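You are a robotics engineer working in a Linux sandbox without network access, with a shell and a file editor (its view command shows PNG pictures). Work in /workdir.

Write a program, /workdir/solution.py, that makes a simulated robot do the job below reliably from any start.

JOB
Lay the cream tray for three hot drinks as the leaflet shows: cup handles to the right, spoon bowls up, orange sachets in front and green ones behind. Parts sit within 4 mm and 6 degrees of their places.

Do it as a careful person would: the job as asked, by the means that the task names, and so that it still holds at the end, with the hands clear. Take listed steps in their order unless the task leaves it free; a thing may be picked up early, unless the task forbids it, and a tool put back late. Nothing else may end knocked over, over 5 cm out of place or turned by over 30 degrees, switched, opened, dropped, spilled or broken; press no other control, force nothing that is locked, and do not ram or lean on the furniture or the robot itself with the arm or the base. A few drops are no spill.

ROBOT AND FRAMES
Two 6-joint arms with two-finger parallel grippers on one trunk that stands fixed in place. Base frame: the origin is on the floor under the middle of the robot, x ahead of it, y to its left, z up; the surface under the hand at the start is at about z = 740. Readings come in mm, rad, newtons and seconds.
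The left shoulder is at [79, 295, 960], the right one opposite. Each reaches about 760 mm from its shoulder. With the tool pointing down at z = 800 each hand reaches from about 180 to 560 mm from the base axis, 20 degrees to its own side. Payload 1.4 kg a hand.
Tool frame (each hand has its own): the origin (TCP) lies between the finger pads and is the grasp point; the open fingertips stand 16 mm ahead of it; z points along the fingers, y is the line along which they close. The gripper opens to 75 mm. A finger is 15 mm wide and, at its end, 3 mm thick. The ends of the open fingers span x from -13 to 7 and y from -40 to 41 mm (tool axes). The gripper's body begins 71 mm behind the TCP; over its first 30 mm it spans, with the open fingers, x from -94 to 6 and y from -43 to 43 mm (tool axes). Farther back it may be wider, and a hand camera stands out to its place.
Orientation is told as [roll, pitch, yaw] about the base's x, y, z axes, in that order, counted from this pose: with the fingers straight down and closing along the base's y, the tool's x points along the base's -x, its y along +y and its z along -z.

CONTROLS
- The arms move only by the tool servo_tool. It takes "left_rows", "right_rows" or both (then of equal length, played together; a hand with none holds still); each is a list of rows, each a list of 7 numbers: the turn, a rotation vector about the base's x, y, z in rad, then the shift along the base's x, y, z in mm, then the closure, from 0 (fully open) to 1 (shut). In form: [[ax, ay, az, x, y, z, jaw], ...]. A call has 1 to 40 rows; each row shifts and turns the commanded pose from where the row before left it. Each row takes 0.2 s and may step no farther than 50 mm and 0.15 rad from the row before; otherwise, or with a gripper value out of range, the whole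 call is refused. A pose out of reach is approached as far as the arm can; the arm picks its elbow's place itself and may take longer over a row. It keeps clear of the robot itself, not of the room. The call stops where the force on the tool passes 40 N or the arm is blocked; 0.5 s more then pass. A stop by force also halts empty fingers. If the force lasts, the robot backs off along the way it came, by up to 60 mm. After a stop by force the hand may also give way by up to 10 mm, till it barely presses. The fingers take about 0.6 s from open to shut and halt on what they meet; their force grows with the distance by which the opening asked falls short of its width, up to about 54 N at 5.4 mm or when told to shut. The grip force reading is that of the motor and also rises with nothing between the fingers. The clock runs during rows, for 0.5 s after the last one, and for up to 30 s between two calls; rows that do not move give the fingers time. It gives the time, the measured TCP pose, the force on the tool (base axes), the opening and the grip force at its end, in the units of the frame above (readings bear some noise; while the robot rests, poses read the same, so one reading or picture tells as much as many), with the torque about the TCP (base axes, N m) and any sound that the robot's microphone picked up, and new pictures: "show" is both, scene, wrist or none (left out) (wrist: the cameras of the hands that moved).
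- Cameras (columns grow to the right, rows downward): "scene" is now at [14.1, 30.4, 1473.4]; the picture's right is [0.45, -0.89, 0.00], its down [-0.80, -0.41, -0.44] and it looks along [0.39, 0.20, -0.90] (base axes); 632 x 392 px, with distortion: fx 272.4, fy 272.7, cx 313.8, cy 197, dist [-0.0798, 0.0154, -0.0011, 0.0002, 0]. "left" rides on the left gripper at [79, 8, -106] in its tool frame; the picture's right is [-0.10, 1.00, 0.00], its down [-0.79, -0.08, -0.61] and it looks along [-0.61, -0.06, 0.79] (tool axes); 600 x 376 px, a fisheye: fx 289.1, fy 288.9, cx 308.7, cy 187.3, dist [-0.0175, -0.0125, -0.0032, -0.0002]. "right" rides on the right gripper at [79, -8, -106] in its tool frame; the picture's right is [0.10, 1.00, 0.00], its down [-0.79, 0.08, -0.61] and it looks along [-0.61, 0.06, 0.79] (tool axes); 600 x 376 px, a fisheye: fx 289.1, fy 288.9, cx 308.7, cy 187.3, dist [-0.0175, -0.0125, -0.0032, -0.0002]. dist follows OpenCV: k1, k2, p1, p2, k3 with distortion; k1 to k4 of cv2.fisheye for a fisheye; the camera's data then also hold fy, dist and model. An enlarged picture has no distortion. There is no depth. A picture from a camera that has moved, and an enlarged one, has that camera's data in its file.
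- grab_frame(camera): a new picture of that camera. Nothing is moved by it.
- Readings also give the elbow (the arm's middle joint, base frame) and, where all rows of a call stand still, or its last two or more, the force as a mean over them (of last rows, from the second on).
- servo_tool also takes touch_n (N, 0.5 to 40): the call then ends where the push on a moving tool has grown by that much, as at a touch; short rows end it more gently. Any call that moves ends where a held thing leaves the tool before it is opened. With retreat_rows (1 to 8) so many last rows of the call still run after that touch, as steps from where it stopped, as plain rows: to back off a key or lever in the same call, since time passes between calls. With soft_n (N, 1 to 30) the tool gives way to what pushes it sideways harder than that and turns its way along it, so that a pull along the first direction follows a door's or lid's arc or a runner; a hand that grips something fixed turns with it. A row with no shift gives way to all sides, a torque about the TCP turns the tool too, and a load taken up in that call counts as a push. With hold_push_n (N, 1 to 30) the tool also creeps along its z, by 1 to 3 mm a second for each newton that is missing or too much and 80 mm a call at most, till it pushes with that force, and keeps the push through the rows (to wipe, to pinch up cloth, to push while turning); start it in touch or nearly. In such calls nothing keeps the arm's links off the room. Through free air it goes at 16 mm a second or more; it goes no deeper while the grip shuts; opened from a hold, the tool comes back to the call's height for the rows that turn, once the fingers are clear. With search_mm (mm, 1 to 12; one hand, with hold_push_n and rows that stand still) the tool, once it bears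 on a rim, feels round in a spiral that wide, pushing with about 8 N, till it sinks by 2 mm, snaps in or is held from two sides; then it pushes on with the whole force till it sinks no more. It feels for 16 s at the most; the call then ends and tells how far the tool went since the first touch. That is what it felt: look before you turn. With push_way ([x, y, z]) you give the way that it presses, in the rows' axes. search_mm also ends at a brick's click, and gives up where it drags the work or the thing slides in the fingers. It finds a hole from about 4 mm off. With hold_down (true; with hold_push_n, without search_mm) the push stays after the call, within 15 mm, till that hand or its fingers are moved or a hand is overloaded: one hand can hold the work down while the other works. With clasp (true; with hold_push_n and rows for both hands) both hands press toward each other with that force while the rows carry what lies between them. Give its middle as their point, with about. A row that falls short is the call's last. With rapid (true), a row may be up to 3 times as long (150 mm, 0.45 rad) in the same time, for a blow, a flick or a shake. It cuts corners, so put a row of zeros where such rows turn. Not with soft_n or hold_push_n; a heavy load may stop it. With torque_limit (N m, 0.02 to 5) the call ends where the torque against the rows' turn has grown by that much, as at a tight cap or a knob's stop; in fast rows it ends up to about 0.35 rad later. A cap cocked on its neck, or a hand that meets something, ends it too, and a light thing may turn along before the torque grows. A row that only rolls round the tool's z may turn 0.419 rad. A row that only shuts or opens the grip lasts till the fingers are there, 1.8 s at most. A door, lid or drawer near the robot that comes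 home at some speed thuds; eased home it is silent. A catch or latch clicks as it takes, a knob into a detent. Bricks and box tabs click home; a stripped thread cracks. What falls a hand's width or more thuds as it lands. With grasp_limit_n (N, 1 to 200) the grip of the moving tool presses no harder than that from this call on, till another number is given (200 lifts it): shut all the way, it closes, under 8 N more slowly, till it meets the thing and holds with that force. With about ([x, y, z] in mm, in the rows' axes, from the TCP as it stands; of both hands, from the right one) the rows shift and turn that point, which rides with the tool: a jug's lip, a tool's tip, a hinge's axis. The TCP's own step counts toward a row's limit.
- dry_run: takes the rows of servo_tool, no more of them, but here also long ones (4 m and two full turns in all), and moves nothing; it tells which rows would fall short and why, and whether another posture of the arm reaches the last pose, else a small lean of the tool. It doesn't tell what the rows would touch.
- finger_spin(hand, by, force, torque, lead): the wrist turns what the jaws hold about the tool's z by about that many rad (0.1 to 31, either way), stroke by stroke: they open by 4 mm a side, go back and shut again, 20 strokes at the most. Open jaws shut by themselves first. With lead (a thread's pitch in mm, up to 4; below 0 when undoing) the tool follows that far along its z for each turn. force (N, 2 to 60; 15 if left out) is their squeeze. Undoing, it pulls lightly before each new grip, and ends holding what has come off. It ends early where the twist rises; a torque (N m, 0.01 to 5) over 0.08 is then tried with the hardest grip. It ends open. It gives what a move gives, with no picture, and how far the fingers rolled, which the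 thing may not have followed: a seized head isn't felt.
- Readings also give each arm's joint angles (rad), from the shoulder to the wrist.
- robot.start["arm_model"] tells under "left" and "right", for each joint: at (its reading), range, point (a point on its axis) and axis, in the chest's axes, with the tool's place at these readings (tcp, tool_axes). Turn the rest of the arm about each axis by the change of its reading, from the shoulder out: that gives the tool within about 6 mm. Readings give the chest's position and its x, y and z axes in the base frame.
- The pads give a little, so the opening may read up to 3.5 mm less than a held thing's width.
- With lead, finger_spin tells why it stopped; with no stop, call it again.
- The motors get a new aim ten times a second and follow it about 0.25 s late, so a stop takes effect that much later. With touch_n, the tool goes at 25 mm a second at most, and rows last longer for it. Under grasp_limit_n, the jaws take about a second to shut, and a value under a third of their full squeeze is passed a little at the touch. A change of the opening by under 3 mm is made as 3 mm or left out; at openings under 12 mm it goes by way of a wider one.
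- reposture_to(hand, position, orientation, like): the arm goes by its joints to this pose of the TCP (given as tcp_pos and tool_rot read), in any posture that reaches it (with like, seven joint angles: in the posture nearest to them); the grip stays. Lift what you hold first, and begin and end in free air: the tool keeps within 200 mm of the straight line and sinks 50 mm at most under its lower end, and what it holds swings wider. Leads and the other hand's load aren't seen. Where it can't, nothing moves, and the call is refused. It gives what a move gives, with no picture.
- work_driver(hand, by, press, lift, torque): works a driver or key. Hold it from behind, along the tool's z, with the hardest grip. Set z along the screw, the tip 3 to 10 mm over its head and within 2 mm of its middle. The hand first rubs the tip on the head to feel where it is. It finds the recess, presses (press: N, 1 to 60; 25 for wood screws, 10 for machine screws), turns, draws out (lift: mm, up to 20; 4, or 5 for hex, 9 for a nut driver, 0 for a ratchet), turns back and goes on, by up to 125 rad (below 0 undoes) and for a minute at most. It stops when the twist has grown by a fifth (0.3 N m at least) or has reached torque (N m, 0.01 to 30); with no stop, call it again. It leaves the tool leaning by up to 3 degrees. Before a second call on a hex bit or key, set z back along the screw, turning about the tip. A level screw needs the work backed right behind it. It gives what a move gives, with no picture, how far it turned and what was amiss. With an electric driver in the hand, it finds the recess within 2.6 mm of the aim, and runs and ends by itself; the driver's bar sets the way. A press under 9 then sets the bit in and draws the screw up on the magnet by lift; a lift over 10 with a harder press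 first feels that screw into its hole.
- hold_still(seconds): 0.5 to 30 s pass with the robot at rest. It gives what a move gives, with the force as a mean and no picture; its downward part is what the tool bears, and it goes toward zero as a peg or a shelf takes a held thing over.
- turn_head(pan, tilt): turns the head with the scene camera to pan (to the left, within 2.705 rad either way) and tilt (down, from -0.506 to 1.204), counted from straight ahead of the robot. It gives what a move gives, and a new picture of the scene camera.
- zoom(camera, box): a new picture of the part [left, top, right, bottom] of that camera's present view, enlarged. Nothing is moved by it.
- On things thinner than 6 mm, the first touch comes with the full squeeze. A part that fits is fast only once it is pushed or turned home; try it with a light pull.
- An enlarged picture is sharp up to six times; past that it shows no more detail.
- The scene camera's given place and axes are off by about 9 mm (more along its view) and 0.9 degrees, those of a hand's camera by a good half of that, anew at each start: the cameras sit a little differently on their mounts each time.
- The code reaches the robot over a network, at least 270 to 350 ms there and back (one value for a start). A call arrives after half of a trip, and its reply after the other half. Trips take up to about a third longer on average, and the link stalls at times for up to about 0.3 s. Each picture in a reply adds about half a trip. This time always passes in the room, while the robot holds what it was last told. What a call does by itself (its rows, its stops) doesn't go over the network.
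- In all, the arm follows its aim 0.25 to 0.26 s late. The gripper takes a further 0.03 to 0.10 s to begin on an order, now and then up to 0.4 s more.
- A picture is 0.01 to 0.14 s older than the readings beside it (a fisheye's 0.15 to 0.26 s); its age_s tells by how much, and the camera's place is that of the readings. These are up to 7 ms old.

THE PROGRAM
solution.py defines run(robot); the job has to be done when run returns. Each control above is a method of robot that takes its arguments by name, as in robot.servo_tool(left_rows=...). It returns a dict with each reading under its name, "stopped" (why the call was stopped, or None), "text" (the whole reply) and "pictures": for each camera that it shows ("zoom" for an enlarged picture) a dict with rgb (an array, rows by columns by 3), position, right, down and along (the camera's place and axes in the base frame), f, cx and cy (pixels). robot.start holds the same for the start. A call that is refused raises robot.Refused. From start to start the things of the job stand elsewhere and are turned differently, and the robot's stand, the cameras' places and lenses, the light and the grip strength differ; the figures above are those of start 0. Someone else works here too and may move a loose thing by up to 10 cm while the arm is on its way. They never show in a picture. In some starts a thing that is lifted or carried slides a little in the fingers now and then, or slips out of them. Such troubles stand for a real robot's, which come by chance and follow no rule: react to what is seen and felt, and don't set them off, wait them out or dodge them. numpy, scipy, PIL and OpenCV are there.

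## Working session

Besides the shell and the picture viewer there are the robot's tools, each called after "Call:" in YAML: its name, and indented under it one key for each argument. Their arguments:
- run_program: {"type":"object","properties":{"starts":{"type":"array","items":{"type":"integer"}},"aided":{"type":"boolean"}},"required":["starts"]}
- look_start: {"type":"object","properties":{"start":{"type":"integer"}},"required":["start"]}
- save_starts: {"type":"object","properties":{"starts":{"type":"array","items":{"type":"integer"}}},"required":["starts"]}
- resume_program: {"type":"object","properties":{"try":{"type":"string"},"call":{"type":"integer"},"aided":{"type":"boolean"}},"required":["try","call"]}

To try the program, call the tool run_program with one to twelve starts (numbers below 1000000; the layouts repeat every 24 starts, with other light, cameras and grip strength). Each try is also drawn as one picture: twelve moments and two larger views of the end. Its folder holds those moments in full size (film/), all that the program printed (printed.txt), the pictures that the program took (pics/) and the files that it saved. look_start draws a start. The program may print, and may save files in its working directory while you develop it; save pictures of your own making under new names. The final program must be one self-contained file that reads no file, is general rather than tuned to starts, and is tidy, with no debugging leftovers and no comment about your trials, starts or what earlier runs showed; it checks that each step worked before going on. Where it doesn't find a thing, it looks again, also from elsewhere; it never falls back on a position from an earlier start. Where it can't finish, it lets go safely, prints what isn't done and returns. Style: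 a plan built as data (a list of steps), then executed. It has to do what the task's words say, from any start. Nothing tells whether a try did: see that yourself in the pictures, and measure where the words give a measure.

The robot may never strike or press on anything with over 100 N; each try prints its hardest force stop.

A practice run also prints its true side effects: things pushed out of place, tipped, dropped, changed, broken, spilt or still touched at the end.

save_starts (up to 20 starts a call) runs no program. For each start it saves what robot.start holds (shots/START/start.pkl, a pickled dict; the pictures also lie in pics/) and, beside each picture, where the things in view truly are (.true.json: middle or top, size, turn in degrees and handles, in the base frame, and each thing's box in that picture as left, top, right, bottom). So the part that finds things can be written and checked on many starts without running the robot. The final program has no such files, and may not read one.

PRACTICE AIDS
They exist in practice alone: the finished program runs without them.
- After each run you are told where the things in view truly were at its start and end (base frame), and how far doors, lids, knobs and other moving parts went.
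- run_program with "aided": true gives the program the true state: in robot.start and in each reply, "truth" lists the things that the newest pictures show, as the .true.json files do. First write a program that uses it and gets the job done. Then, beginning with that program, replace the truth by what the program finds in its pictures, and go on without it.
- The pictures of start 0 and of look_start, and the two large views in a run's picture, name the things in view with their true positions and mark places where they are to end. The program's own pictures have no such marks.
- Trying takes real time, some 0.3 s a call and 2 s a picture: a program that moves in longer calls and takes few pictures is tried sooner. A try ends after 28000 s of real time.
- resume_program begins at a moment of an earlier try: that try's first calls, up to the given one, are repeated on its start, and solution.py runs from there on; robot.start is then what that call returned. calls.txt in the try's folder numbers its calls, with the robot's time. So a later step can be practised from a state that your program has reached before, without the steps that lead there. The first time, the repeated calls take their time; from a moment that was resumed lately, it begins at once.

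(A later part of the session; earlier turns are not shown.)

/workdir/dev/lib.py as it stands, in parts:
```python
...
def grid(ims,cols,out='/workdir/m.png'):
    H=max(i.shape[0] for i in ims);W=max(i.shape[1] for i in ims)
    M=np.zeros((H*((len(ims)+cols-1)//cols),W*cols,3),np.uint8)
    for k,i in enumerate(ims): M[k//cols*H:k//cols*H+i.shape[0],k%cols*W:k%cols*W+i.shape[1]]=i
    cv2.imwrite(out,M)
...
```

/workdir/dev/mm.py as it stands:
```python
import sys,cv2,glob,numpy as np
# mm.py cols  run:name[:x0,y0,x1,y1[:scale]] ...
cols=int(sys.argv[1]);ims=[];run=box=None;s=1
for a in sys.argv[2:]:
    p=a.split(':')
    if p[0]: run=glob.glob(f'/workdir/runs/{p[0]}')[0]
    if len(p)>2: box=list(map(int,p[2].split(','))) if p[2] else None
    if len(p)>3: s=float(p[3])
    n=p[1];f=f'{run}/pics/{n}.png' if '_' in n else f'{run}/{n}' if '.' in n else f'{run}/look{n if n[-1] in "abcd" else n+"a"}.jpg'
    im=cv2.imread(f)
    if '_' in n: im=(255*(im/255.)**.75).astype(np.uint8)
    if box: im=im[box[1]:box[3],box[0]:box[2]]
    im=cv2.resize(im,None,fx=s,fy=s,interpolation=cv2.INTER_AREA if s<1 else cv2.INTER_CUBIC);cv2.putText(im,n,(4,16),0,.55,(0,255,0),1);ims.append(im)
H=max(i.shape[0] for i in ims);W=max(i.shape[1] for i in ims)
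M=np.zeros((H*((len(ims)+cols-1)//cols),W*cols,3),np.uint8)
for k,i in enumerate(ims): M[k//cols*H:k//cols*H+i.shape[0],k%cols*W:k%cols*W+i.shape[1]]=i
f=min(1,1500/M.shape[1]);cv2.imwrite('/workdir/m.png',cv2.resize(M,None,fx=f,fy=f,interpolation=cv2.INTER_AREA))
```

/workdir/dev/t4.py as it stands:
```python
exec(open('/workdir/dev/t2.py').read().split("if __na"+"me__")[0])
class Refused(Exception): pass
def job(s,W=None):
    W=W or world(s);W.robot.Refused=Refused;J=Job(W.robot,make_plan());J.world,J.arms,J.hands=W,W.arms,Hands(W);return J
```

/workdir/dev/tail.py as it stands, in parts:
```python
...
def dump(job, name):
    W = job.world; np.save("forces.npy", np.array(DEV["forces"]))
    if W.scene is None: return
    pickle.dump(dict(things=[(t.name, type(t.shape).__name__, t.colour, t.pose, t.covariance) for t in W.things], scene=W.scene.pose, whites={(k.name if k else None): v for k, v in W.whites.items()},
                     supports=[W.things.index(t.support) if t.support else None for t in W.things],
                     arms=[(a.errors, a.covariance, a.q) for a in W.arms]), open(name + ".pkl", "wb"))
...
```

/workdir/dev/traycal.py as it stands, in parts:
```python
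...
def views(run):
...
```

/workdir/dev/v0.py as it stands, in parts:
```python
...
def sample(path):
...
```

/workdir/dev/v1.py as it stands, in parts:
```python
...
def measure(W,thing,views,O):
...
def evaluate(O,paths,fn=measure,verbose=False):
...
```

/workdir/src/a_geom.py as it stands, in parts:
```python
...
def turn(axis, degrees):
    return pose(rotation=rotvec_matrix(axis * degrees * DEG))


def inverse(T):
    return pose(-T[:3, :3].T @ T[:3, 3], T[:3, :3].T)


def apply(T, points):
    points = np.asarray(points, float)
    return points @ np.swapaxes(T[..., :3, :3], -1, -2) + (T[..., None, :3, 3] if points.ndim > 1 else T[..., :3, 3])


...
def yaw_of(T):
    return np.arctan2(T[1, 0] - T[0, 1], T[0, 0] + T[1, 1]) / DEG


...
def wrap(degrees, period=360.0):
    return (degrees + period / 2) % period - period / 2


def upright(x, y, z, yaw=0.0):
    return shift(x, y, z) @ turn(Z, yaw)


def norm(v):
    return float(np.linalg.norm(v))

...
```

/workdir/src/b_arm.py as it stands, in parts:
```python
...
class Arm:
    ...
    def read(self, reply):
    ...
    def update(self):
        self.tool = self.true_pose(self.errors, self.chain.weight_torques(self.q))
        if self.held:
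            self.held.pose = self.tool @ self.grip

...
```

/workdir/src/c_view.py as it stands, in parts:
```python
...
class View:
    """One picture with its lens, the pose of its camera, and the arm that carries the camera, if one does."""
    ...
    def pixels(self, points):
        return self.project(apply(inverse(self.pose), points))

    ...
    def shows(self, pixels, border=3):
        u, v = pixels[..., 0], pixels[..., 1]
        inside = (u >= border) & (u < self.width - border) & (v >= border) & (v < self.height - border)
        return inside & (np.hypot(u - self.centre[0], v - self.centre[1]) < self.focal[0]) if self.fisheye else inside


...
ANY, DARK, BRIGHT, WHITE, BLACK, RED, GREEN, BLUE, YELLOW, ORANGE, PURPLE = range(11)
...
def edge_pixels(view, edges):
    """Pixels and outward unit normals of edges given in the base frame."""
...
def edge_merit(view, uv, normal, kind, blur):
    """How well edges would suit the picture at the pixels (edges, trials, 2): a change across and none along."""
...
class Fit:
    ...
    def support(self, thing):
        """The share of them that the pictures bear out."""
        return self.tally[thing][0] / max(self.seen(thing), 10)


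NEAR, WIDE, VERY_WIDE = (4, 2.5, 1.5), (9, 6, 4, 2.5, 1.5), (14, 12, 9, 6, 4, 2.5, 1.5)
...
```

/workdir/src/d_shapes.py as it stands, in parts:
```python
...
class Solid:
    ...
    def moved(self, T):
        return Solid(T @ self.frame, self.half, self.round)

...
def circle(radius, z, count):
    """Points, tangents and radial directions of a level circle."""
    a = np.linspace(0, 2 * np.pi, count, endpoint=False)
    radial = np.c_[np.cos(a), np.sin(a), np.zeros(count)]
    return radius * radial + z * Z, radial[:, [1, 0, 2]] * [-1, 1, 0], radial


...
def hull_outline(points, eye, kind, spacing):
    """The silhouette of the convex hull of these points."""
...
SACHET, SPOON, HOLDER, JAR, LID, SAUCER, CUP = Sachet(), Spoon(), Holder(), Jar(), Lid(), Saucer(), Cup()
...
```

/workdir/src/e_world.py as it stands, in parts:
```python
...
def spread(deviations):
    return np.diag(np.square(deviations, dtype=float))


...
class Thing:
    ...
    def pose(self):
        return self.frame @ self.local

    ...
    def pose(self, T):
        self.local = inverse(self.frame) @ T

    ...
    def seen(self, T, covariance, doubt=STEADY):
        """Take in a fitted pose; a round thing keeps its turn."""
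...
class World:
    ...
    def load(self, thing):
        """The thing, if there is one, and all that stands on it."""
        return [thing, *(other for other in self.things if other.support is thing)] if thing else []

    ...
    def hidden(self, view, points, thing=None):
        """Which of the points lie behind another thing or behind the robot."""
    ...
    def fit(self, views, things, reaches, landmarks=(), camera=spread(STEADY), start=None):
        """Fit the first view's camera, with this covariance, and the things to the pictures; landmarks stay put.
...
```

View /workdir/m.png

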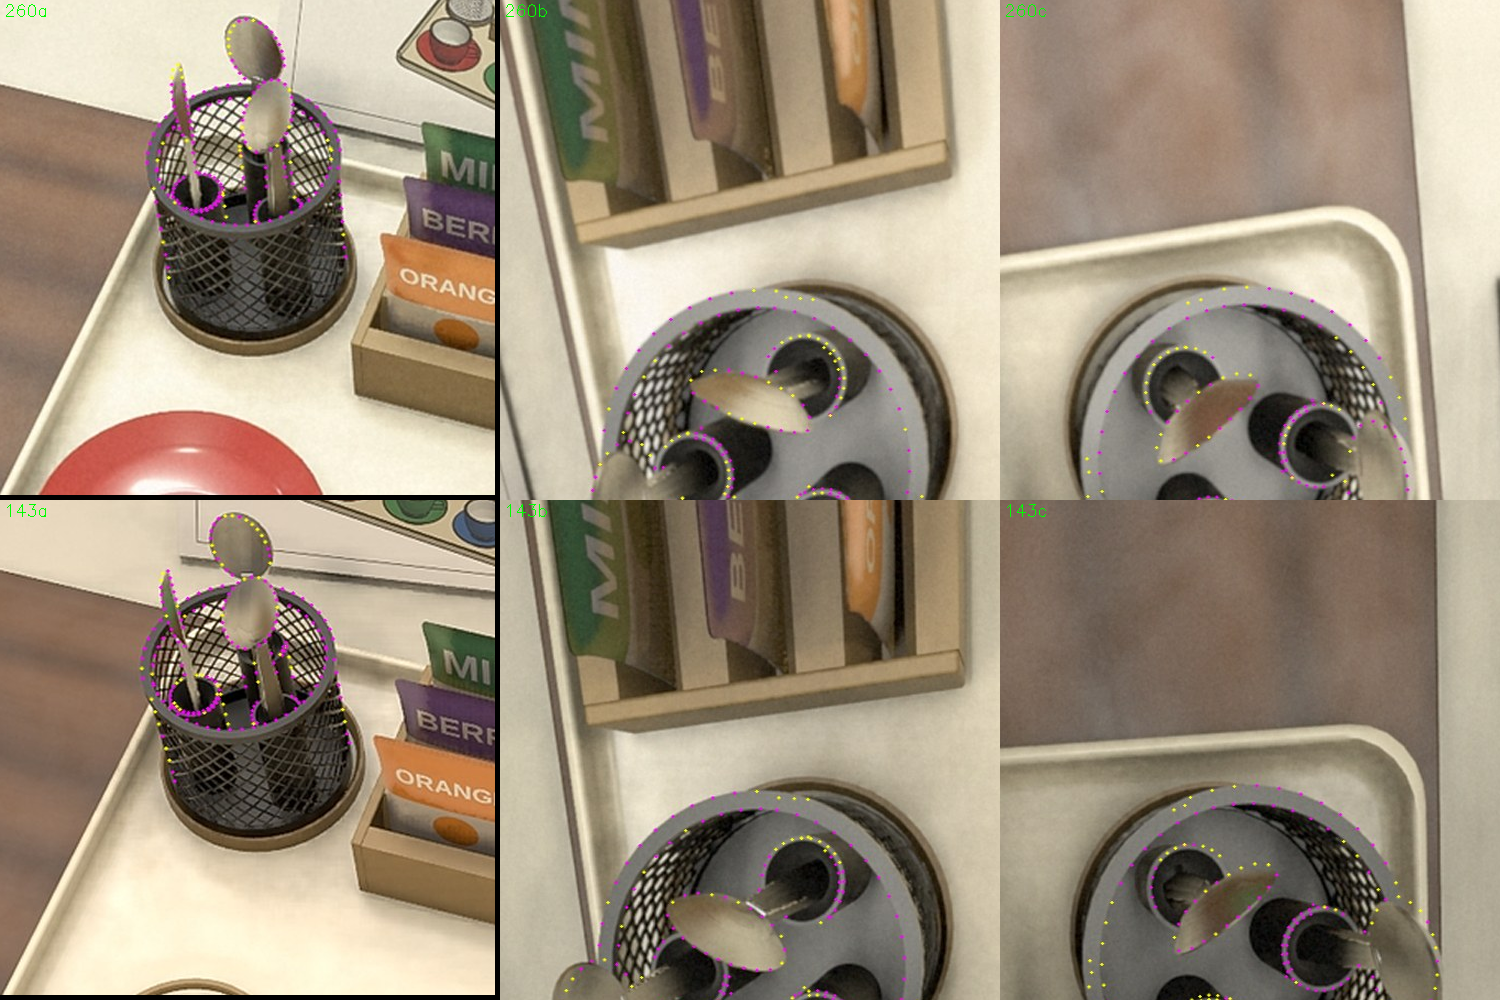

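```bash
cd /workdir; python3 dev/mm.py 2 036_start109:260b:0,0,900,900:0.8 :260c 036_start104:143b :143c; sed -n 1,254p src/c_view.py
```

```text
# ------------------------------------------------------------------ pictures and edge fitting

class View:
    """One picture with its lens, the pose of its camera, and the arm that carries the camera, if one does."""

    def __init__(self, picture, camera=None, arm=None):
        self.rgb = np.asarray(picture["rgb"], np.float32)
        self.height, self.width = self.rgb.shape[:2]
        axes = np.array([picture["right"], picture["down"], picture["along"]], float).T
        self.pose = pose(picture["position"], Rotation.from_matrix(axes).as_matrix()) if camera is None else camera
        self.arm, self.gradients = arm, {}
        self.focal = np.array([picture["f"], picture.get("fy", picture["f"])], float)
        self.centre = np.array([picture["cx"], picture["cy"]], float) - 0.5
        self.fisheye = picture.get("model") == "fisheye"
        self.dist = np.asarray(picture.get("dist", np.zeros(5)), float)

    def project(self, P):
        """Camera coordinates to pixels; what lies out of the lens's field gets far-off pixels."""
        k, xy, z = self.dist, P[..., :2], P[..., 2:]
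        if self.fisheye:
            r = np.maximum(np.hypot(xy[..., :1], xy[..., 1:]), 1e-9)
            t = np.minimum(np.arctan2(r, z), 1.5)
            t2 = t * t
            xy = xy / r * t * (1 + t2 * (k[0] + t2 * (k[1] + t2 * (k[2] + t2 * k[3]))))
        else:
            xy = xy / np.maximum(z, 1.0)
        if k.any() and not self.fisheye:
            r2 = np.minimum((xy * xy).sum(-1, keepdims=True), 3.0)
            x, y = xy[..., :1], xy[..., 1:]
            skew = np.concatenate([2 * k[2] * x * y + k[3] * (r2 + 2 * x * x),
                                   k[2] * (r2 + 2 * y * y) + 2 * k[3] * x * y], -1)
            xy = xy * (1 + r2 * (k[0] + r2 * k[1])) + skew
        return xy * self.focal + self.centre

    def pixels(self, points):
        return self.project(apply(inverse(self.pose), points))

    def rays(self, pixels):
        """Pixels to unit directions in camera coordinates."""
        pixels = np.asarray(pixels, float)
        guess = (pixels - self.centre) / self.focal
        for _ in range(12):
            r = np.maximum(np.linalg.norm(guess, axis=-1, keepdims=True), 1e-9)
            d = (np.concatenate([guess / r * np.sin(r), np.cos(r)], -1) if self.fisheye
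                 else np.concatenate([guess, np.ones_like(r)], -1))
            guess = guess + (pixels - self.project(100 * d)) / self.focal
        return unit(d)

    def sample(self, pixels, image=None):
        uv = np.asarray(pixels, np.float32)
        flat = uv.reshape(-1, 2)
        padded = np.pad(flat, ((0, -len(flat) % 256), (0, 0))).reshape(-1, 256, 2)
        out = cv2.remap(self.rgb if image is None else image, padded, None, cv2.INTER_LINEAR,
                        borderMode=cv2.BORDER_REPLICATE)
        return out.reshape(-1, *out.shape[2:])[:len(flat)].reshape(*uv.shape[:-1], *out.shape[2:])

    def gradient(self, kind, blur):
        """For each pixel the way in which an edge of this kind would face outward; its length tends to 1."""
        if (kind, blur) not in self.gradients:
            image = cv2.GaussianBlur(self.rgb, (0, 0), blur) + 10
            light = image.sum(-1, keepdims=True)
            if kind in (ANY, WHITE):
                planes = np.log(image) / 2
            elif kind in (DARK, BLACK, BRIGHT):
                planes = np.log(light) / (-2 if kind == BRIGHT else 2)
            else:
                planes = -(image @ HUES[kind])[..., None] / light
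            g = np.stack(np.gradient(planes, axis=(1, 0)), -1) * 3 * blur
            length = np.linalg.norm(g, axis=-1, keepdims=True)
            strongest = length.argmax(2)[:, :, None]
            self.gradients[kind, blur] = np.take_along_axis(g / (0.05 + length), strongest, 2)[:, :, 0].astype(np.float32)
        return self.gradients[kind, blur]

    def shows(self, pixels, border=3):
        u, v = pixels[..., 0], pixels[..., 1]
        inside = (u >= border) & (u < self.width - border) & (v >= border) & (v < self.height - border)
        return inside & (np.hypot(u - self.centre[0], v - self.centre[1]) < self.focal[0]) if self.fisheye else inside


# What changes across an edge, from its inner to its outer side: anything, the brightness, or the thing's colour.
ANY, DARK, BRIGHT, WHITE, BLACK, RED, GREEN, BLUE, YELLOW, ORANGE, PURPLE = range(11)
COLOURS = {"white": WHITE, "black": BLACK, "red": RED, "green": GREEN, "blue": BLUE, "yellow": YELLOW,
           "orange": ORANGE, "purple": PURPLE}
HUES = np.array([[0, 0, 0]] * 5 + [[1, -.5, -.5], [-.35, 1, -.65], [-.9, -.1, 1], [.75, .25, -1], [1, -.15, -.85],
                                   [.15, -1, .85]], np.float32)


def colour_share(rgb, kind):
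    """The share of these samples, which are scaled so that white is about 1, that show the colour."""
    light = rgb.mean(-1)
    chroma = (rgb - light[..., None]) / (3 * light[..., None] + 0.15)
    strength = np.linalg.norm(chroma, axis=-1)
    if kind == WHITE:
        return np.mean((strength < 0.06) & (light > 0.2), -1)
    if kind == BLACK:
        return np.mean((strength < 0.06) & (light < 0.33), -1)
    return np.mean((strength > 0.05) & (chroma @ unit(HUES[kind]) > 0.85 * strength), -1)


@dataclass
class Edges:
    """Points on a model's edges, with their tangents, outward directions, kinds and weights."""
    at: np.ndarray
    along: np.ndarray
    out: np.ndarray
    kind: np.ndarray
    weight: np.ndarray

    @staticmethod
    def of(at, along, out, kind, weight=1.0):
        n = len(at)
        return Edges(at, np.broadcast_to(along, (n, 3)), np.broadcast_to(out, (n, 3)),
                     np.broadcast_to(kind, n), np.broadcast_to(weight, n).astype(float))

    @staticmethod
    def join(parts):
        return Edges(*(np.concatenate([getattr(p, name) for p in parts]) for name in Edges.__annotations__))

    def __len__(self):
        return len(self.at)

    def __getitem__(self, chosen):
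        return Edges(*(getattr(self, name)[chosen] for name in Edges.__annotations__))

    def thinned(self, count):
        return self[np.linspace(0, len(self) - 1, min(count, len(self))).astype(int)]

    def moved(self, T):
        R = T[:3, :3].T
        return Edges(apply(T, self.at), self.along @ R, self.out @ R, self.kind, self.weight)


def edge_pixels(view, edges):
    """Pixels and outward unit normals of edges given in the base frame."""
    uv = view.pixels(edges.at)
    tangent = unit(view.pixels(edges.at + 0.3 * edges.along) - uv)
    normal = tangent[:, ::-1] * [1, -1]
    side = ((view.pixels(edges.at + 0.3 * edges.out) - uv) * normal).sum(1)
    return uv, normal * np.where(side < 0, -1, 1)[:, None]


def edge_strength(inner, outer, kind):
    """How well the colours (edges, samples, 3) on the two sides suit each kind of edge; 0.1 is a plain one."""
    light_in, light_out = inner.sum(-1) + 30, outer.sum(-1) + 30
    hue, kind = HUES[kind][:, None], kind[:, None]
    tint = (inner * hue).sum(-1) / light_in - (outer * hue).sum(-1) / light_out
    rise = (light_out - light_in) / (light_in + light_out)
    change = np.abs(outer - inner).sum(-1) / (light_in + light_out)
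    return np.select([(kind == ANY) | (kind == WHITE), (kind == DARK) | (kind == BLACK), kind == BRIGHT],
                     [change, rise, -rise], tint + 0.2 * change)


def find_edges(view, uv, normal, kind, reach):
    """Offset along each normal of the likeliest edge within reach (pixels), and its strength."""
    step = 0.5
    count = int(np.ceil(reach / step)) + 3
    offsets = np.arange(-count, count + 1) * step
    line = uv[:, None] + offsets[:, None] * normal[:, None]
    across = normal[:, None, ::-1] * [1, -1]
    profile = sum(view.sample(line + s * across) for s in (-1.5, -.5, .5, 1.5)) / 4
    strength = edge_strength(profile[:, :-4], profile[:, 4:], kind)
    slope = np.linalg.norm(profile[:, 4:] - profile[:, :-4], axis=-1)
    offsets = offsets[2:-2]
    peak = (slope[:, 1:-1] >= slope[:, :-2]) & (slope[:, 1:-1] > slope[:, 2:])
    merit = np.sqrt(np.maximum(strength[:, 1:-1], 0)) * peak * np.exp(-0.5 * (offsets[1:-1] / reach) ** 2)
    best = merit.argmax(1) + 1
    rows = np.arange(len(uv))
    a, b, c = slope[rows, best - 1], slope[rows, best], slope[rows, best + 1]
    fine = np.clip(0.5 * (a - c) / np.minimum(a - 2 * b + c, -1e-6), -.5, .5)
    return offsets[best] + fine * step, np.where(merit.max(1) > 0, strength[rows, best], 0)


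def edge_merit(view, uv, normal, kind, blur):
    """How well edges would suit the picture at the pixels (edges, trials, 2): a change across and none along."""
    merit = np.zeros(uv.shape[:2])
    for k in np.unique(kind):
        g, n = view.sample(uv[kind == k], view.gradient(k, blur)), normal[kind == k, None]
        across = g[..., 0] * n[..., 0] + g[..., 1] * n[..., 1]
        along = g[..., 0] * n[..., 1] - g[..., 1] * n[..., 0]
        merit[kind == k] = (np.abs(across) if k in (ANY, WHITE) else across) - 0.8 * np.abs(along)
    return merit


def best_shift(view, edges, reach):
    """The shift in the picture, within reach (pixels), that brings the edges best onto the picture's."""
    if len(edges) < 8:
        return np.zeros(2)
    edges = edges.thinned(200)
    uv, normal = edge_pixels(view, edges)
    axis = np.arange(-reach, reach + 0.1, 1.5)
    shifts = np.stack(np.meshgrid(axis, axis), -1).reshape(-1, 2)
    at = uv[:, None] + shifts
    merit = edges.weight @ (edge_merit(view, at, normal, edges.kind, 1.2) * view.shows(at, 0))
    return shifts[(merit * (1 - 0.15 * (shifts ** 2).sum(1) / reach ** 2)).argmax()]


@dataclass(eq=False)
class Fit:
    x: np.ndarray
    covariance: np.ndarray
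    tally: dict

    def seen(self, thing):
        """How many edge points of the thing should be in view."""
        return self.tally[thing][1]

    def support(self, thing):
        """The share of them that the pictures bear out."""
        return self.tally[thing][0] / max(self.seen(thing), 10)


NEAR, WIDE, VERY_WIDE = (4, 2.5, 1.5), (9, 6, 4, 2.5, 1.5), (14, 12, 9, 6, 4, 2.5, 1.5)


def fit_edges(pairs, outline, assume, prior, reaches, start=None):
    """Find the parameters for which the things' outlines lie on the edges in the views.

    `pairs` are (view, thing); `outline(view, thing)` gives the visible edges in the thing's frame; `assume(x)` sets
    the poses of views and things for parameters x, whose prior has zero mean and this covariance.
    """
    stiffness = np.linalg.inv(prior)
    x = np.zeros(len(prior)) if start is None else np.array(start, float)
    for reach in reaches:
        probes = []
        for step in 0.01 * np.eye(len(x)):
            assume(x + step)
            probes.append([inverse(view.pose) @ thing.pose for view, thing in pairs])
        assume(x)
        rows, gaps, weights, owners = [np.zeros((0, len(x)))], [[]], [[]], [[]]
        for i, (view, thing) in enumerate(pairs):
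            edges = outline(view, thing)
            if len(edges):
                uv, normal = edge_pixels(view, edges.moved(thing.pose))
                gap, strength = find_edges(view, uv, normal, edges.kind, reach)
                moved = view.project(apply(np.array([probe[i] for probe in probes]), edges.at))
                rows.append(((moved - uv) * normal).sum(-1).T / 0.01)
                gaps.append(gap)
                weights.append(edges.weight * np.clip((strength - 0.012) / 0.05, 0, 1))
                owners.append(np.full(len(edges), i))
        J, gap, weight, owner = np.vstack(rows), *map(np.concatenate, (gaps, weights, owners))
        dx = np.zeros(len(x))
        for scale in reach * np.array([1, .7, .5, .35, .35]):
            w = weight / (1 + ((gap - J @ dx) / scale) ** 2) ** 2 / (1.0 + 0.25 * reach) ** 2
            information = J.T @ (J * w[:, None]) + stiffness
            dx = np.linalg.solve(information, J.T @ (w * gap) - stiffness @ x)
        x = x + dx
    assume(x)
    good = (np.abs(gap - J @ dx) < 1.2) & (weight > 0.12)
    tally = {thing: np.zeros(2) for _, thing in pairs}
    for i, (_, thing) in enumerate(pairs):
        tally[thing] += good[owner == i].sum(), (owner == i).sum()
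    return Fit(x, np.linalg.inv(information), tally)
```

View /workdir/m.png

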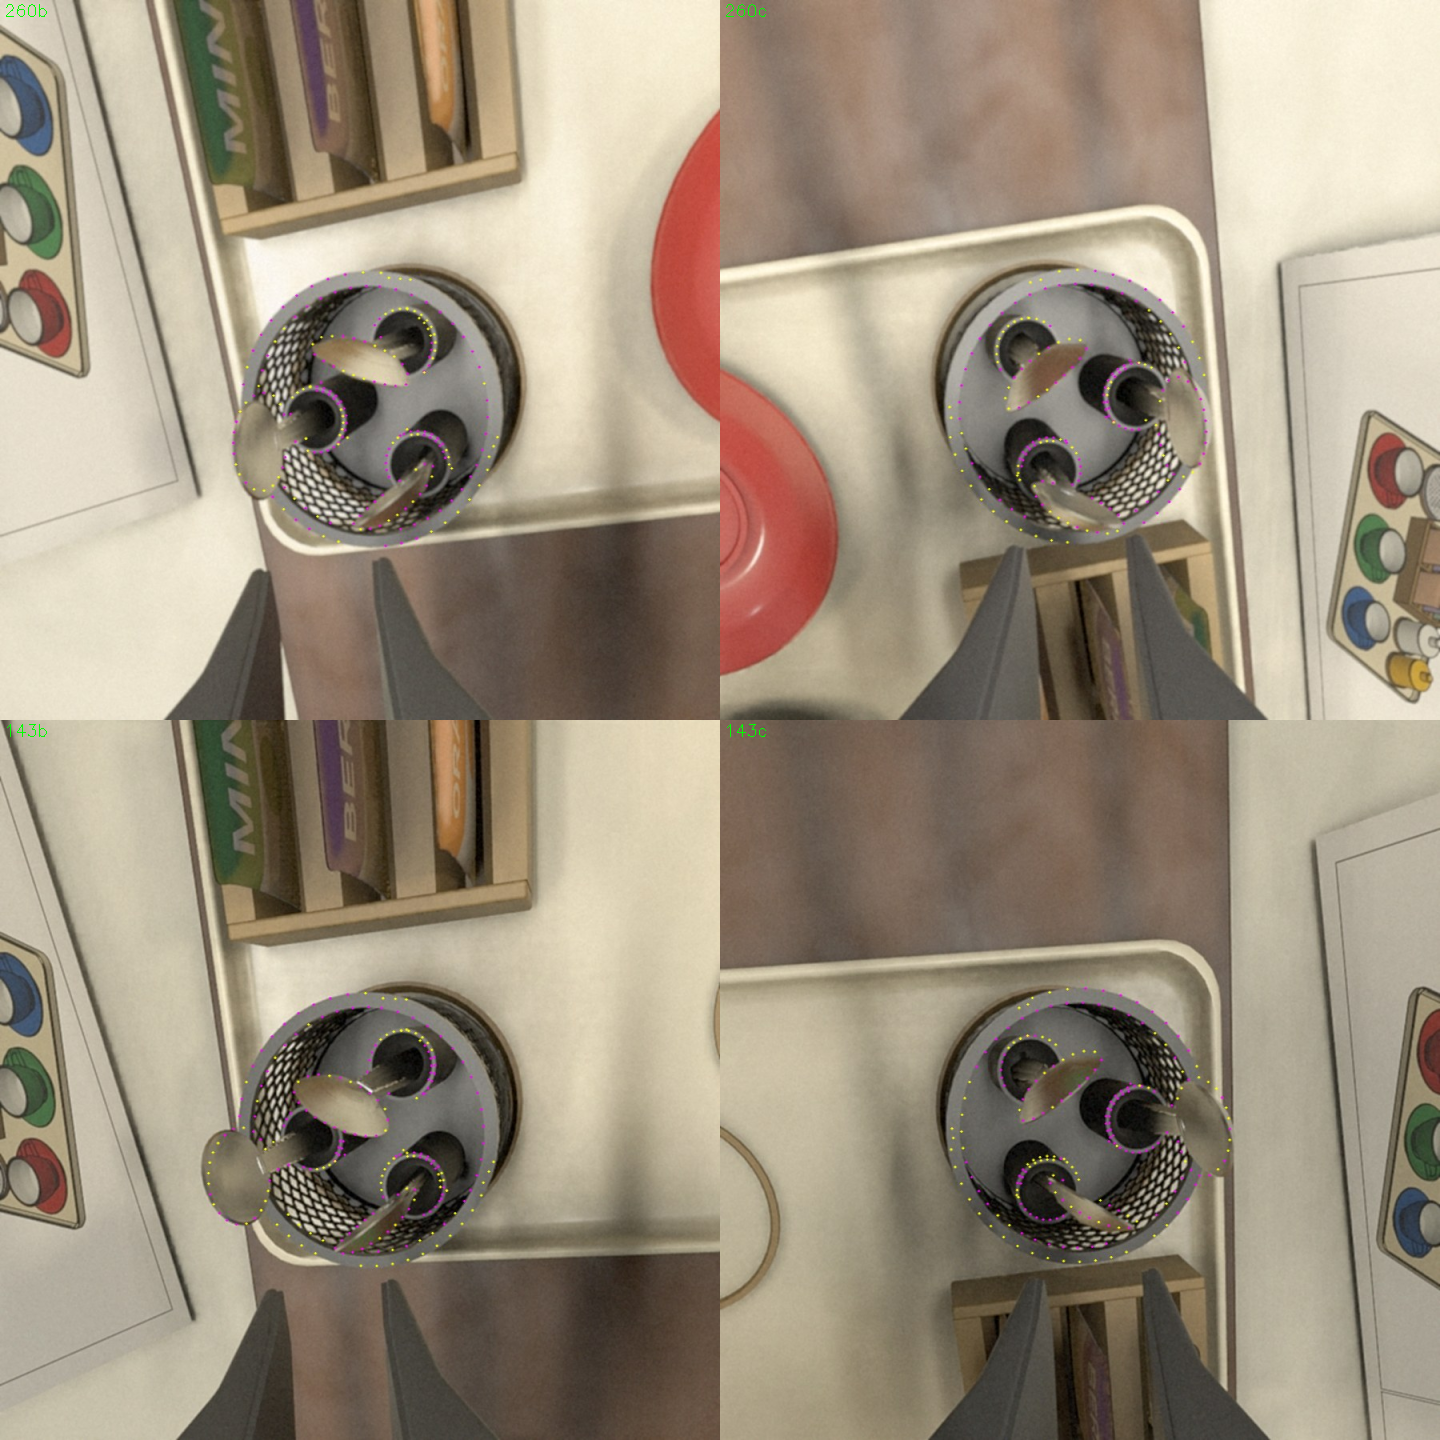

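```bash
cd /workdir; cat > dev/v5.py <<'EOF'
exec(open('/workdir/dev/v0.py').read().split("if __na"+"me__")[0])
src=open('/workdir/dev/v1.py').read().split('\n',1)[1].split("if __na"+"me__")[0];exec(src)
rng=np.random.default_rng(0)
def real(W,thing,views,O):
    W.zoom=lambda *a:views[0];out=[]
    global note
    def note(*a):
        if a[0]=='measure': _,e,fit=a;out.append((fit.support(e),fit.seen(e)))
    for t in W.load(thing)[1:]: t.pose=t.pose@turn(Z,O.get('pert',0)*rng.choice([-1,1]));t.last=None
    W.measure(thing,views[1:])
    if O.get('each'):
        for t in W.load(thing)[1:]:
            b,tw,wt=t.local,[],[]
            for v in views[1:]:
                A=[]
                for st in O.get('starts',(0,8,-8)):
                    t.local,t.covariance=b@turn(Z,st),spread(O['each']);f=W.fit([v],[t],O.get('r',WIDE));A.append((f.support(t)-.02*bool(st),wrap(yaw_of(t.local)-yaw_of(b)),f.covariance[11,11]))
                q,a,c=max(A);tw.append(a);wt.append(q**2/c)
            t.local=b@turn(Z,np.average(tw,weights=wt))
    return out
if __name__=='__main__':
  for O in eval(sys.argv[1]): t0=time.time();evaluate(O,P,real,len(sys.argv)>2);print(time.time()-t0)
EOF
(python3 dev/v5.py "[dict(tags=[A,B]),dict(tags=[A,B],pert=10)]" > /tmp/a.txt 2>&1 & python3 dev/v5.py "[dict(tags=[A,B],each=(1.5,1.5,1,.3,.3,8)),dict(tags=[A,B],pert=10,each=(1.5,1.5,1,.3,.3,8))]" > /tmp/b.txt 2>&1; wait); cat /tmp/a.txt /tmp/b.txt
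```

```text
{'tags': [(12, 90, 15), (12, -90, 15)]}
   B 37 [-0.3 -0.1 -1.3 -0.4  0.8 63.1] [0.6 0.5 1.5 0.8] [1.8 1.1 4.8 2.3] 0.69
   R 30 [ 0.6  0.1  0.7  0.1  0.8 71.7] [0.6 0.5 0.8 0.5] [1.6 1.3 2.8 1.1] 0.64
   L 18 [ 0.4 -0.5 -0.3  0.   0.8 67.3] [0.9 0.5 0.6 0.5] [1.7 1.3 1.3 0.8] 0.69
   H 37 [  0.6  -0.1   0.2   0.    0.7 458.6] [0.6 0.4 0.5 0. ] [2.  1.1 1.3 0. ] 0.59
81.769540309906
{'tags': [(12, 90, 15), (12, -90, 15)], 'pert': 10}
   B 37 [-0.7 -0.3 -1.6 -0.   0.7 62.5] [1.2 0.7 6.7 1.6] [ 4.8  2.9 17.   5.8] 0.59
   R 30 [ 0.5  0.2  0.8  0.1  0.8 71.8] [0.7 0.4 3.5 0.6] [ 2.   1.1 11.6  2.2] 0.62
   L 18 [ 0.2 -0.7  0.2  0.4  0.7 67.1] [1.3 0.9 5.7 1.2] [ 3.1  3.6 14.4  4. ] 0.62
   H 37 [  0.6  -0.1   0.2   0.    0.7 461.1] [0.6 0.4 0.4 0. ] [2.  1.1 1.  0. ] 0.59
71.68794584274292
{'tags': [(12, 90, 15), (12, -90, 15)], 'each': (1.5, 1.5, 1, 0.3, 0.3, 8)}
   B 37 [-0.3 -0.1 -0.5 -0.4  0.8 63.1] [0.6 0.5 2.2 0.8] [1.8 1.1 6.8 2.3] 0.69
   R 30 [ 0.6  0.1  1.1  0.1  0.8 71.7] [0.6 0.5 1.4 0.5] [1.6 1.3 6.1 1.1] 0.64
   L 18 [ 0.4 -0.5 -0.5  0.   0.8 67.3] [0.9 0.5 1.4 0.5] [1.7 1.3 3.5 0.8] 0.69
   H 37 [  0.6  -0.1   0.2   0.    0.7 458.6] [0.6 0.4 0.5 0. ] [2.  1.1 1.3 0. ] 0.59
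95.2962236404419
{'tags': [(12, 90, 15), (12, -90, 15)], 'pert': 10, 'each': (1.5, 1.5, 1, 0.3, 0.3, 8)}
   B 37 [-0.7 -0.3 -1.5 -0.   0.7 62.5] [1.2 0.7 4.9 1.6] [ 4.8  2.9 20.1  5.8] 0.59
   R 30 [ 0.5  0.2  1.2  0.1  0.8 71.8] [0.7 0.4 1.9 0.6] [2.  1.1 9.3 2.2] 0.62
   L 18 [ 0.2 -0.7 -0.1  0.4  0.7 67.1] [1.3 0.9 4.6 1.2] [ 3.1  3.6 13.4  4. ] 0.62
   H 37 [  0.6  -0.1   0.2   0.    0.7 461.1] [0.6 0.4 0.4 0. ] [2.  1.1 1.  0. ] 0.59
83.9216775894165
```

```bash
cd /workdir; cat > dev/v6.py <<'EOF'
exec(open('/workdir/dev/v5.py').read().split("if __na"+"me__")[0].replace('split("if __na"+"me__")','split("if __na"+"me__")'))
def scan(W,t,views,O):
    yaws=np.arange(-O.get('span',24),O.get('span',24)+.1,O.get('step',2.));M=np.zeros((len(views),len(yaws)));T0=t.pose
    for j,v in enumerate(views):
        reach=O.get('mm',2)*v.focal[0]/norm(t.middle-v.pose[:3,3]);ax=np.arange(-reach,reach+.1,O.get('px',1.));S=np.stack(np.meshgrid(ax,ax),-1).reshape(-1,2)
        for i,y in enumerate(yaws):
            T=T0@turn(Z,y);e=hull_outline(SPOON.BOWL,apply(inverse(T),v.pose[:3,3]),ANY,O.get('sp',1.)).moved(T);e=e[~W.hidden(v,e.at,t)]
            if len(e)<10: continue
            uv,n=edge_pixels(v,e);M[j,i]=edge_merit(v,uv[:,None]+S,n,e.kind,O.get('blur',1.2)).mean(0).max()
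    m=M.sum(0);m=np.convolve(np.pad(m,1,'edge'),[.25,.5,.25],'valid');k=np.clip(m.argmax(),1,len(m)-2);a,b,c=m[k-1:k+2]
    return yaws[k]+np.clip(.5*(a-c)/min(a-2*b+c,-1e-9),-1,1)*(yaws[1]-yaws[0]),M
def fn(W,thing,views,O):
    W.zoom=lambda *a:views[0];out=[]
    global note
    def note(*a):
        if a[0]=='measure': _,e,fit=a;out.append((fit.support(e),fit.seen(e)))
    for t in W.load(thing)[1:]: t.pose=t.pose@turn(Z,O.get('pert',0)*rng.choice([-1,1]));t.last=None
    if O.get('pre'):
        for t in W.load(thing)[1:]: t.pose=t.pose@turn(Z,scan(W,t,views[1:],dict(O,mm=O['pre']))[0])
    if O.get('m',1): W.measure(thing,views[1:])
    else: out=[(0,0)]*4
    if O.get('post',1):
        for t in W.load(thing)[1:]: t.pose=t.pose@turn(Z,scan(W,t,views[1:],O)[0])
    return out
if __name__=='__main__':
  for O in eval(sys.argv[1]): t0=time.time();evaluate(dict(O,tags=[A,B]),P,fn,len(sys.argv)>2);print(time.time()-t0)
EOF
sed -i 's/^exec(open(.\/workdir\/dev\/v5.py.).*$/exec(open("\/workdir\/dev\/v5.py").read().rsplit("if __na"+"me__==",1)[0])/' dev/v6.py
(python3 dev/v6.py "[dict(m=0,pert=10,mm=4),dict(m=0,pert=10,mm=4,blur=2.),dict(m=0,pert=10,mm=6,blur=2.,px=1.5)]" > /tmp/a.txt 2>&1 & python3 dev/v6.py "[dict(pert=10,pre=4,post=0)]" > /tmp/b.txt 2>&1; wait); cat /tmp/a.txt /tmp/b.txt
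```

```text
{'m': 0, 'pert': 10, 'mm': 4, 'tags': [(12, 90, 15), (12, -90, 15)]}
   B 37 [-0.7 -0.1 -0.6 -0.4  0.   0. ] [0.7 0.6 2.3 0.8] [2.6 1.5 6.9 2. ] 0.0
   R 30 [0.5 0.2 0.4 0.  0.  0. ] [0.7 0.4 0.7 0.5] [1.8 0.9 1.9 1. ] 0.0
   L 18 [-0.3 -0.7  0.6  0.2  0.   0. ] [0.9 0.6 0.9 0.8] [2.5 1.9 2.  2.7] 0.0
   H 37 [0.1 0.  0.4 0.  0.  0. ] [0.7 0.5 0.9 0. ] [1.7 1.1 2.1 0. ] 0.0
24.807859182357788
{'m': 0, 'pert': 10, 'mm': 4, 'blur': 2.0, 'tags': [(12, 90, 15), (12, -90, 15)]}
   B 37 [-0.7 -0.1 -1.7 -0.4  0.   0. ] [0.7 0.6 3.1 0.8] [ 2.6  1.5 10.3  2. ] 0.0
   R 30 [0.5 0.2 0.3 0.  0.  0. ] [0.7 0.4 0.7 0.5] [1.8 0.9 1.9 1. ] 0.0
   L 18 [-0.3 -0.7  0.9  0.2  0.   0. ] [0.9 0.6 0.9 0.8] [2.5 1.9 2.2 2.7] 0.0
   H 37 [0.1 0.  0.4 0.  0.  0. ] [0.7 0.5 0.9 0. ] [1.7 1.1 2.1 0. ] 0.0
26.129161834716797
{'m': 0, 'pert': 10, 'mm': 6, 'blur': 2.0, 'px': 1.5, 'tags': [(12, 90, 15), (12, -90, 15)]}
   B 37 [-0.7 -0.1 -1.6 -0.4  0.   0. ] [0.7 0.6 3.5 0.8] [2.6 1.5 9.3 2. ] 0.0
   R 30 [0.5 0.2 0.3 0.  0.  0. ] [0.7 0.4 0.7 0.5] [1.8 0.9 1.9 1. ] 0.0
   L 18 [-0.3 -0.7  0.6  0.2  0.   0. ] [0.9 0.6 1.5 0.8] [2.5 1.9 4.4 2.7] 0.0
   H 37 [0.1 0.  0.4 0.  0.  0. ] [0.7 0.5 0.9 0. ] [1.7 1.1 2.1 0. ] 0.0
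26.82644271850586
{'pert': 10, 'pre': 4, 'post': 0, 'tags': [(12, 90, 15), (12, -90, 15)]}
   B 37 [-0.3 -0.1 -0.9 -0.5  0.8 63.1] [0.6 0.5 1.7 0.8] [1.8 1.1 4.3 2.3] 0.7
   R 30 [ 0.6  0.1  0.6  0.1  0.8 71.7] [0.6 0.5 0.6 0.4] [1.5 1.3 1.9 1. ] 0.68
   L 18 [ 0.5 -0.5 -0.2  0.   0.8 67.2] [0.8 0.5 0.7 0.5] [1.7 1.4 1.6 0.8] 0.74
   H 37 [  0.6  -0.1   0.2   0.    0.7 459.1] [0.6 0.4 0.4 0. ] [2.  1.2 0.9 0. ] 0.59
109.39733719825745
```

```bash
cd /workdir; python3 - <<'EOF'
import pickle,glob,collections
exec(open('/workdir/dev/lib.py').read())
c=collections.Counter()
for p in sorted(glob.glob('/workdir/runs/034_start*/v*.pkl')):
    D=pickle.load(open(p,'rb'));c[p.split('/')[-2],tuple(d.get('tag') for d in D['views'][1:])]+=1
for k,v in c.items(): print(k,v)
EOF
sed -i 's/evaluate(dict(O,tags=\[A,B\])/evaluate(dict(dict(tags=[A,B]),**O)/' dev/v6.py
(python3 dev/v6.py "[dict(m=0,mm=4,tags=[A]),dict(m=0,mm=4,tags=[B]),dict(m=0,mm=4,tags=[C]),dict(m=0,mm=4,tags=[D]),dict(m=0,mm=4,blur=.8),dict(m=0,mm=4,tags=[A,B,C,D])]" > /tmp/a.txt 2>&1 & python3 dev/v6.py "[dict(pert=10,pre=4,post=0,tags=[A,B,C,D])]" > /tmp/b.txt 2>&1; wait); cat /tmp/a.txt /tmp/b.txt | grep -v '^   H'
```

```text
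('034_start109', ((12, 90, 0), (12, 90, 15), (12, -90, 15), (12, -90, 0), (22, 60, 10))) 33
('034_start128', ((12, 90, 0), (12, 90, 15), (12, -90, 15), (12, -90, 0), (5, 0, 0))) 3
('034_start136', ((12, 90, 0), (12, 90, 15), (12, -90, 15), (12, -90, 0), (5, 0, 0))) 5
('034_start139', ((12, 90, 0), (12, 90, 15), (12, -90, 15), (12, -90, 0), (22, 60, 10))) 6
('034_start145', ((12, 90, 0), (12, 90, 15), (12, -90, 15), (12, -90, 0), (22, 60, 10))) 8
('034_start150', ((12, 90, 0), (12, 90, 15), (12, -90, 15), (12, -90, 0), (5, 0, 0))) 4
{'tags': [(12, 90, 15)], 'm': 0, 'mm': 4}
   B 37 [-0.7 -0.1 -1.7 -0.4  0.   0. ] [0.7 0.6 2.5 0.8] [2.6 1.5 7.4 2. ] 0.0
   R 30 [0.5 0.2 0.6 0.  0.  0. ] [0.7 0.4 0.7 0.5] [1.8 0.9 2.  1. ] 0.0
   L 18 [-0.3 -0.7  5.4  0.2  0.   0. ] [0.9 0.6 8.1 0.8] [ 2.5  1.9 23.6  2.7] 0.0
14.350469827651978
{'tags': [(12, -90, 15)], 'm': 0, 'mm': 4}
   B 37 [-0.7 -0.1  0.8 -0.4  0.   0. ] [0.7 0.6 2.7 0.8] [2.6 1.5 8.  2. ] 0.0
   R 30 [0.5 0.2 0.  0.  0.  0. ] [0.7 0.4 1.  0.5] [1.8 0.9 3.1 1. ] 0.0
   L 18 [-0.3 -0.7  0.2  0.2  0.   0. ] [0.9 0.6 0.7 0.8] [2.5 1.9 1.4 2.7] 0.0
14.55919361114502
{'tags': [(12, 90, 0)], 'm': 0, 'mm': 4}
   B 37 [-0.7 -0.1 -3.8 -0.4  0.   0. ] [0.7 0.6 4.5 0.8] [ 2.6  1.5 18.9  2. ] 0.0
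   R 30 [ 0.5  0.2 -0.3  0.   0.   0. ] [0.7 0.4 0.6 0.5] [1.8 0.9 1.6 1. ] 0.0
   L 18 [-0.3 -0.7  2.4  0.2  0.   0. ] [0.9 0.6 1.7 0.8] [2.5 1.9 5.9 2.7] 0.0
14.453624486923218
{'tags': [(22, 60, 10)], 'm': 0, 'mm': 4}
   B 37 [ -0.7  -0.1 -10.4  -0.4   0.    0. ] [0.7 0.6 8.8 0.8] [ 2.6  1.5 28.   2. ] 0.0
   R 30 [ 0.5  0.2 -5.9  0.   0.   0. ] [ 0.7  0.4 10.3  0.5] [ 1.8  0.9 24.2  1. ] 0.0
   L 18 [-0.3 -0.7 -2.1  0.2  0.   0. ] [0.9 0.6 7.1 0.8] [ 2.5  1.9 21.4  2.7] 0.0
10.290070533752441
{'tags': [(12, 90, 15), (12, -90, 15)], 'm': 0, 'mm': 4, 'blur': 0.8}
   B 37 [-0.7 -0.1 -0.1 -0.4  0.   0. ] [0.7 0.6 2.  0.8] [2.6 1.5 5.8 2. ] 0.0
   R 30 [0.5 0.2 0.4 0.  0.  0. ] [0.7 0.4 0.5 0.5] [1.8 0.9 1.3 1. ] 0.0
   L 18 [-0.3 -0.7  0.2  0.2  0.   0. ] [0.9 0.6 0.6 0.8] [2.5 1.9 1.4 2.7] 0.0
27.12301468849182
{'tags': [(12, 90, 15), (12, -90, 15), (12, 90, 0), (22, 60, 10)], 'm': 0, 'mm': 4}
   B 37 [-0.7 -0.1 -2.1 -0.4  0.   0. ] [0.7 0.6 2.1 0.8] [2.6 1.5 6.8 2. ] 0.0
   R 30 [0.5 0.2 0.3 0.  0.  0. ] [0.7 0.4 0.4 0.5] [1.8 0.9 1.  1. ] 0.0
   L 18 [-0.3 -0.7  0.9  0.2  0.   0. ] [0.9 0.6 1.  0.8] [2.5 1.9 2.4 2.7] 0.0
52.56522011756897
{'tags': [(12, 90, 15), (12, -90, 15), (12, 90, 0), (22, 60, 10)], 'pert': 10, 'pre': 4, 'post': 0}
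   B 37 [ -0.4  -0.1  -1.8  -0.4   0.8 103.3] [0.6 0.5 2.2 0.6] [1.9 1.  6.5 1.9] 0.66
   R 30 [  0.5   0.2   0.1   0.    0.8 113.8] [0.6 0.4 0.8 0.4] [1.4 0.9 2.2 0.7] 0.72
   L 18 [  0.4  -0.4  -0.2   0.2   0.8 112.9] [0.8 0.5 0.5 0.3] [1.4 1.3 1.3 0.8] 0.69
181.6178138256073
```

```bash
cd /workdir; cat > dev/v7.py <<'EOF'
exec(open("/workdir/dev/v5.py").read().rsplit("if __na"+"me__==",1)[0])
DATA=[]
for p in P:
    W,views,L,tru=sample(p)
    for t,x in zip(L[1:],tru[1:]):
        if x is None: continue
        k=np.linalg.norm(N-apply(inverse(W.tray.pose),t.middle)[:2],axis=1).argmin()
        if x[2]>.6 and not os.environ.get('ALL'): continue
        T=upright(*t.middle-SPOON.middle,x[1]) if x[2]<.6 else t.pose@turn(Z,wrap(x[1]-yaw_of(t.pose)))
        for v in views[1:]:
            c=v.pixels(apply(T,[0,0,105]))
            if not v.shows(c,70): continue
            w=View.__new__(View);w.__dict__.update(v.__dict__);o=np.round(c).astype(int)-70;w.rgb=v.rgb[o[1]:o[1]+140,o[0]:o[0]+140].copy();w.width=w.height=140;w.centre=v.centre-o;w.arm=None
            DATA.append((k,v.tag,w.__dict__,T,p[-20:],x[2]))
pickle.dump(DATA,open('/workdir/dev/cache/bowls%s.pkl'%os.environ.get('ALL',''),'wb'));print(Counter((d[0],d[1]) for d in DATA))
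EOF
python3 dev/v7.py & ALL=1 python3 dev/v7.py > /dev/null; wait; cat > dev/v8.py <<'EOF'
exec(open('/workdir/dev/lib.py').read())
def data(n=''):
    out=[]
    for k,tag,d,T,p,tilt in pickle.load(open(f'/workdir/dev/cache/bowls{n}.pkl','rb')):
        v=View.__new__(View);v.__dict__.update(d);v.gradients={};out.append((k,tag,v,T,p,tilt))
    return out
ax=np.arange(-16,16.1,1.);S=np.stack(np.meshgrid(ax,ax),-1).reshape(-1,2)
def match(v,T,bowl,S=S,blur=.8):
    e=hull_outline(bowl,apply(inverse(T),v.pose[:3,3]),ANY,1.).moved(T);uv,n=edge_pixels(v,e);m=edge_merit(v,uv[:,None]+S,n,e.kind,blur).mean(0);return m.max(),S[m.argmax()],uv
def show(D,bowl):
    ims=[]
    for k,tag,v,T,p,_ in D:
        m,s,uv=match(v,T,bowl);im=cv2.resize((255*(v.rgb[...,::-1]/255)**.7).astype(np.uint8),None,fx=2.1,fy=2.1,interpolation=cv2.INTER_CUBIC)
        for u in (uv+s)[::2]: cv2.circle(im,tuple(np.round(((u+.5)*2.1-.5)*16).astype(int)),14,(255,0,255),-1,cv2.LINE_AA,4)
        cv2.putText(im,f'{"BRL"[k]} {tag} {m:.2f}',(3,14),0,.45,(0,255,0));ims.append(im)
    grid(ims,5)
if __name__=='__main__':
    D=data();ps=sorted({d[4] for d in D if d[0]==0});pr=sorted({d[4] for d in D if d[0]==1})
    show([d for d in D if d[0]==0 and d[4] in (ps[0],ps[len(ps)//2],ps[-1])]+[d for d in D if d[0]==1 and d[4]==pr[-1]],SPOON.BOWL)
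EOF
python3 dev/v8.py
```

```text
Counter({(np.int64(1), (12, 90, 0)): 16, (np.int64(1), (12, 90, 15)): 16, (np.int64(1), (12, -90, 15)): 16, (np.int64(1), (12, -90, 0)): 16, (np.int64(0), (12, 90, 0)): 10, (np.int64(0), (12, 90, 15)): 10, (np.int64(0), (12, -90, 15)): 10, (np.int64(0), (12, -90, 0)): 10, (np.int64(1), (22, 60, 10)): 10, (np.int64(2), (12, 90, 0)): 9, (np.int64(2), (12, 90, 15)): 9, (np.int64(2), (12, -90, 15)): 9, (np.int64(2), (12, -90, 0)): 9, (np.int64(2), (22, 60, 10)): 8, (np.int64(1), (5, 0, 0)): 6, (np.int64(0), (22, 60, 10)): 5, (np.int64(0), (5, 0, 0)): 5, (np.int64(2), (5, 0, 0)): 1})
```

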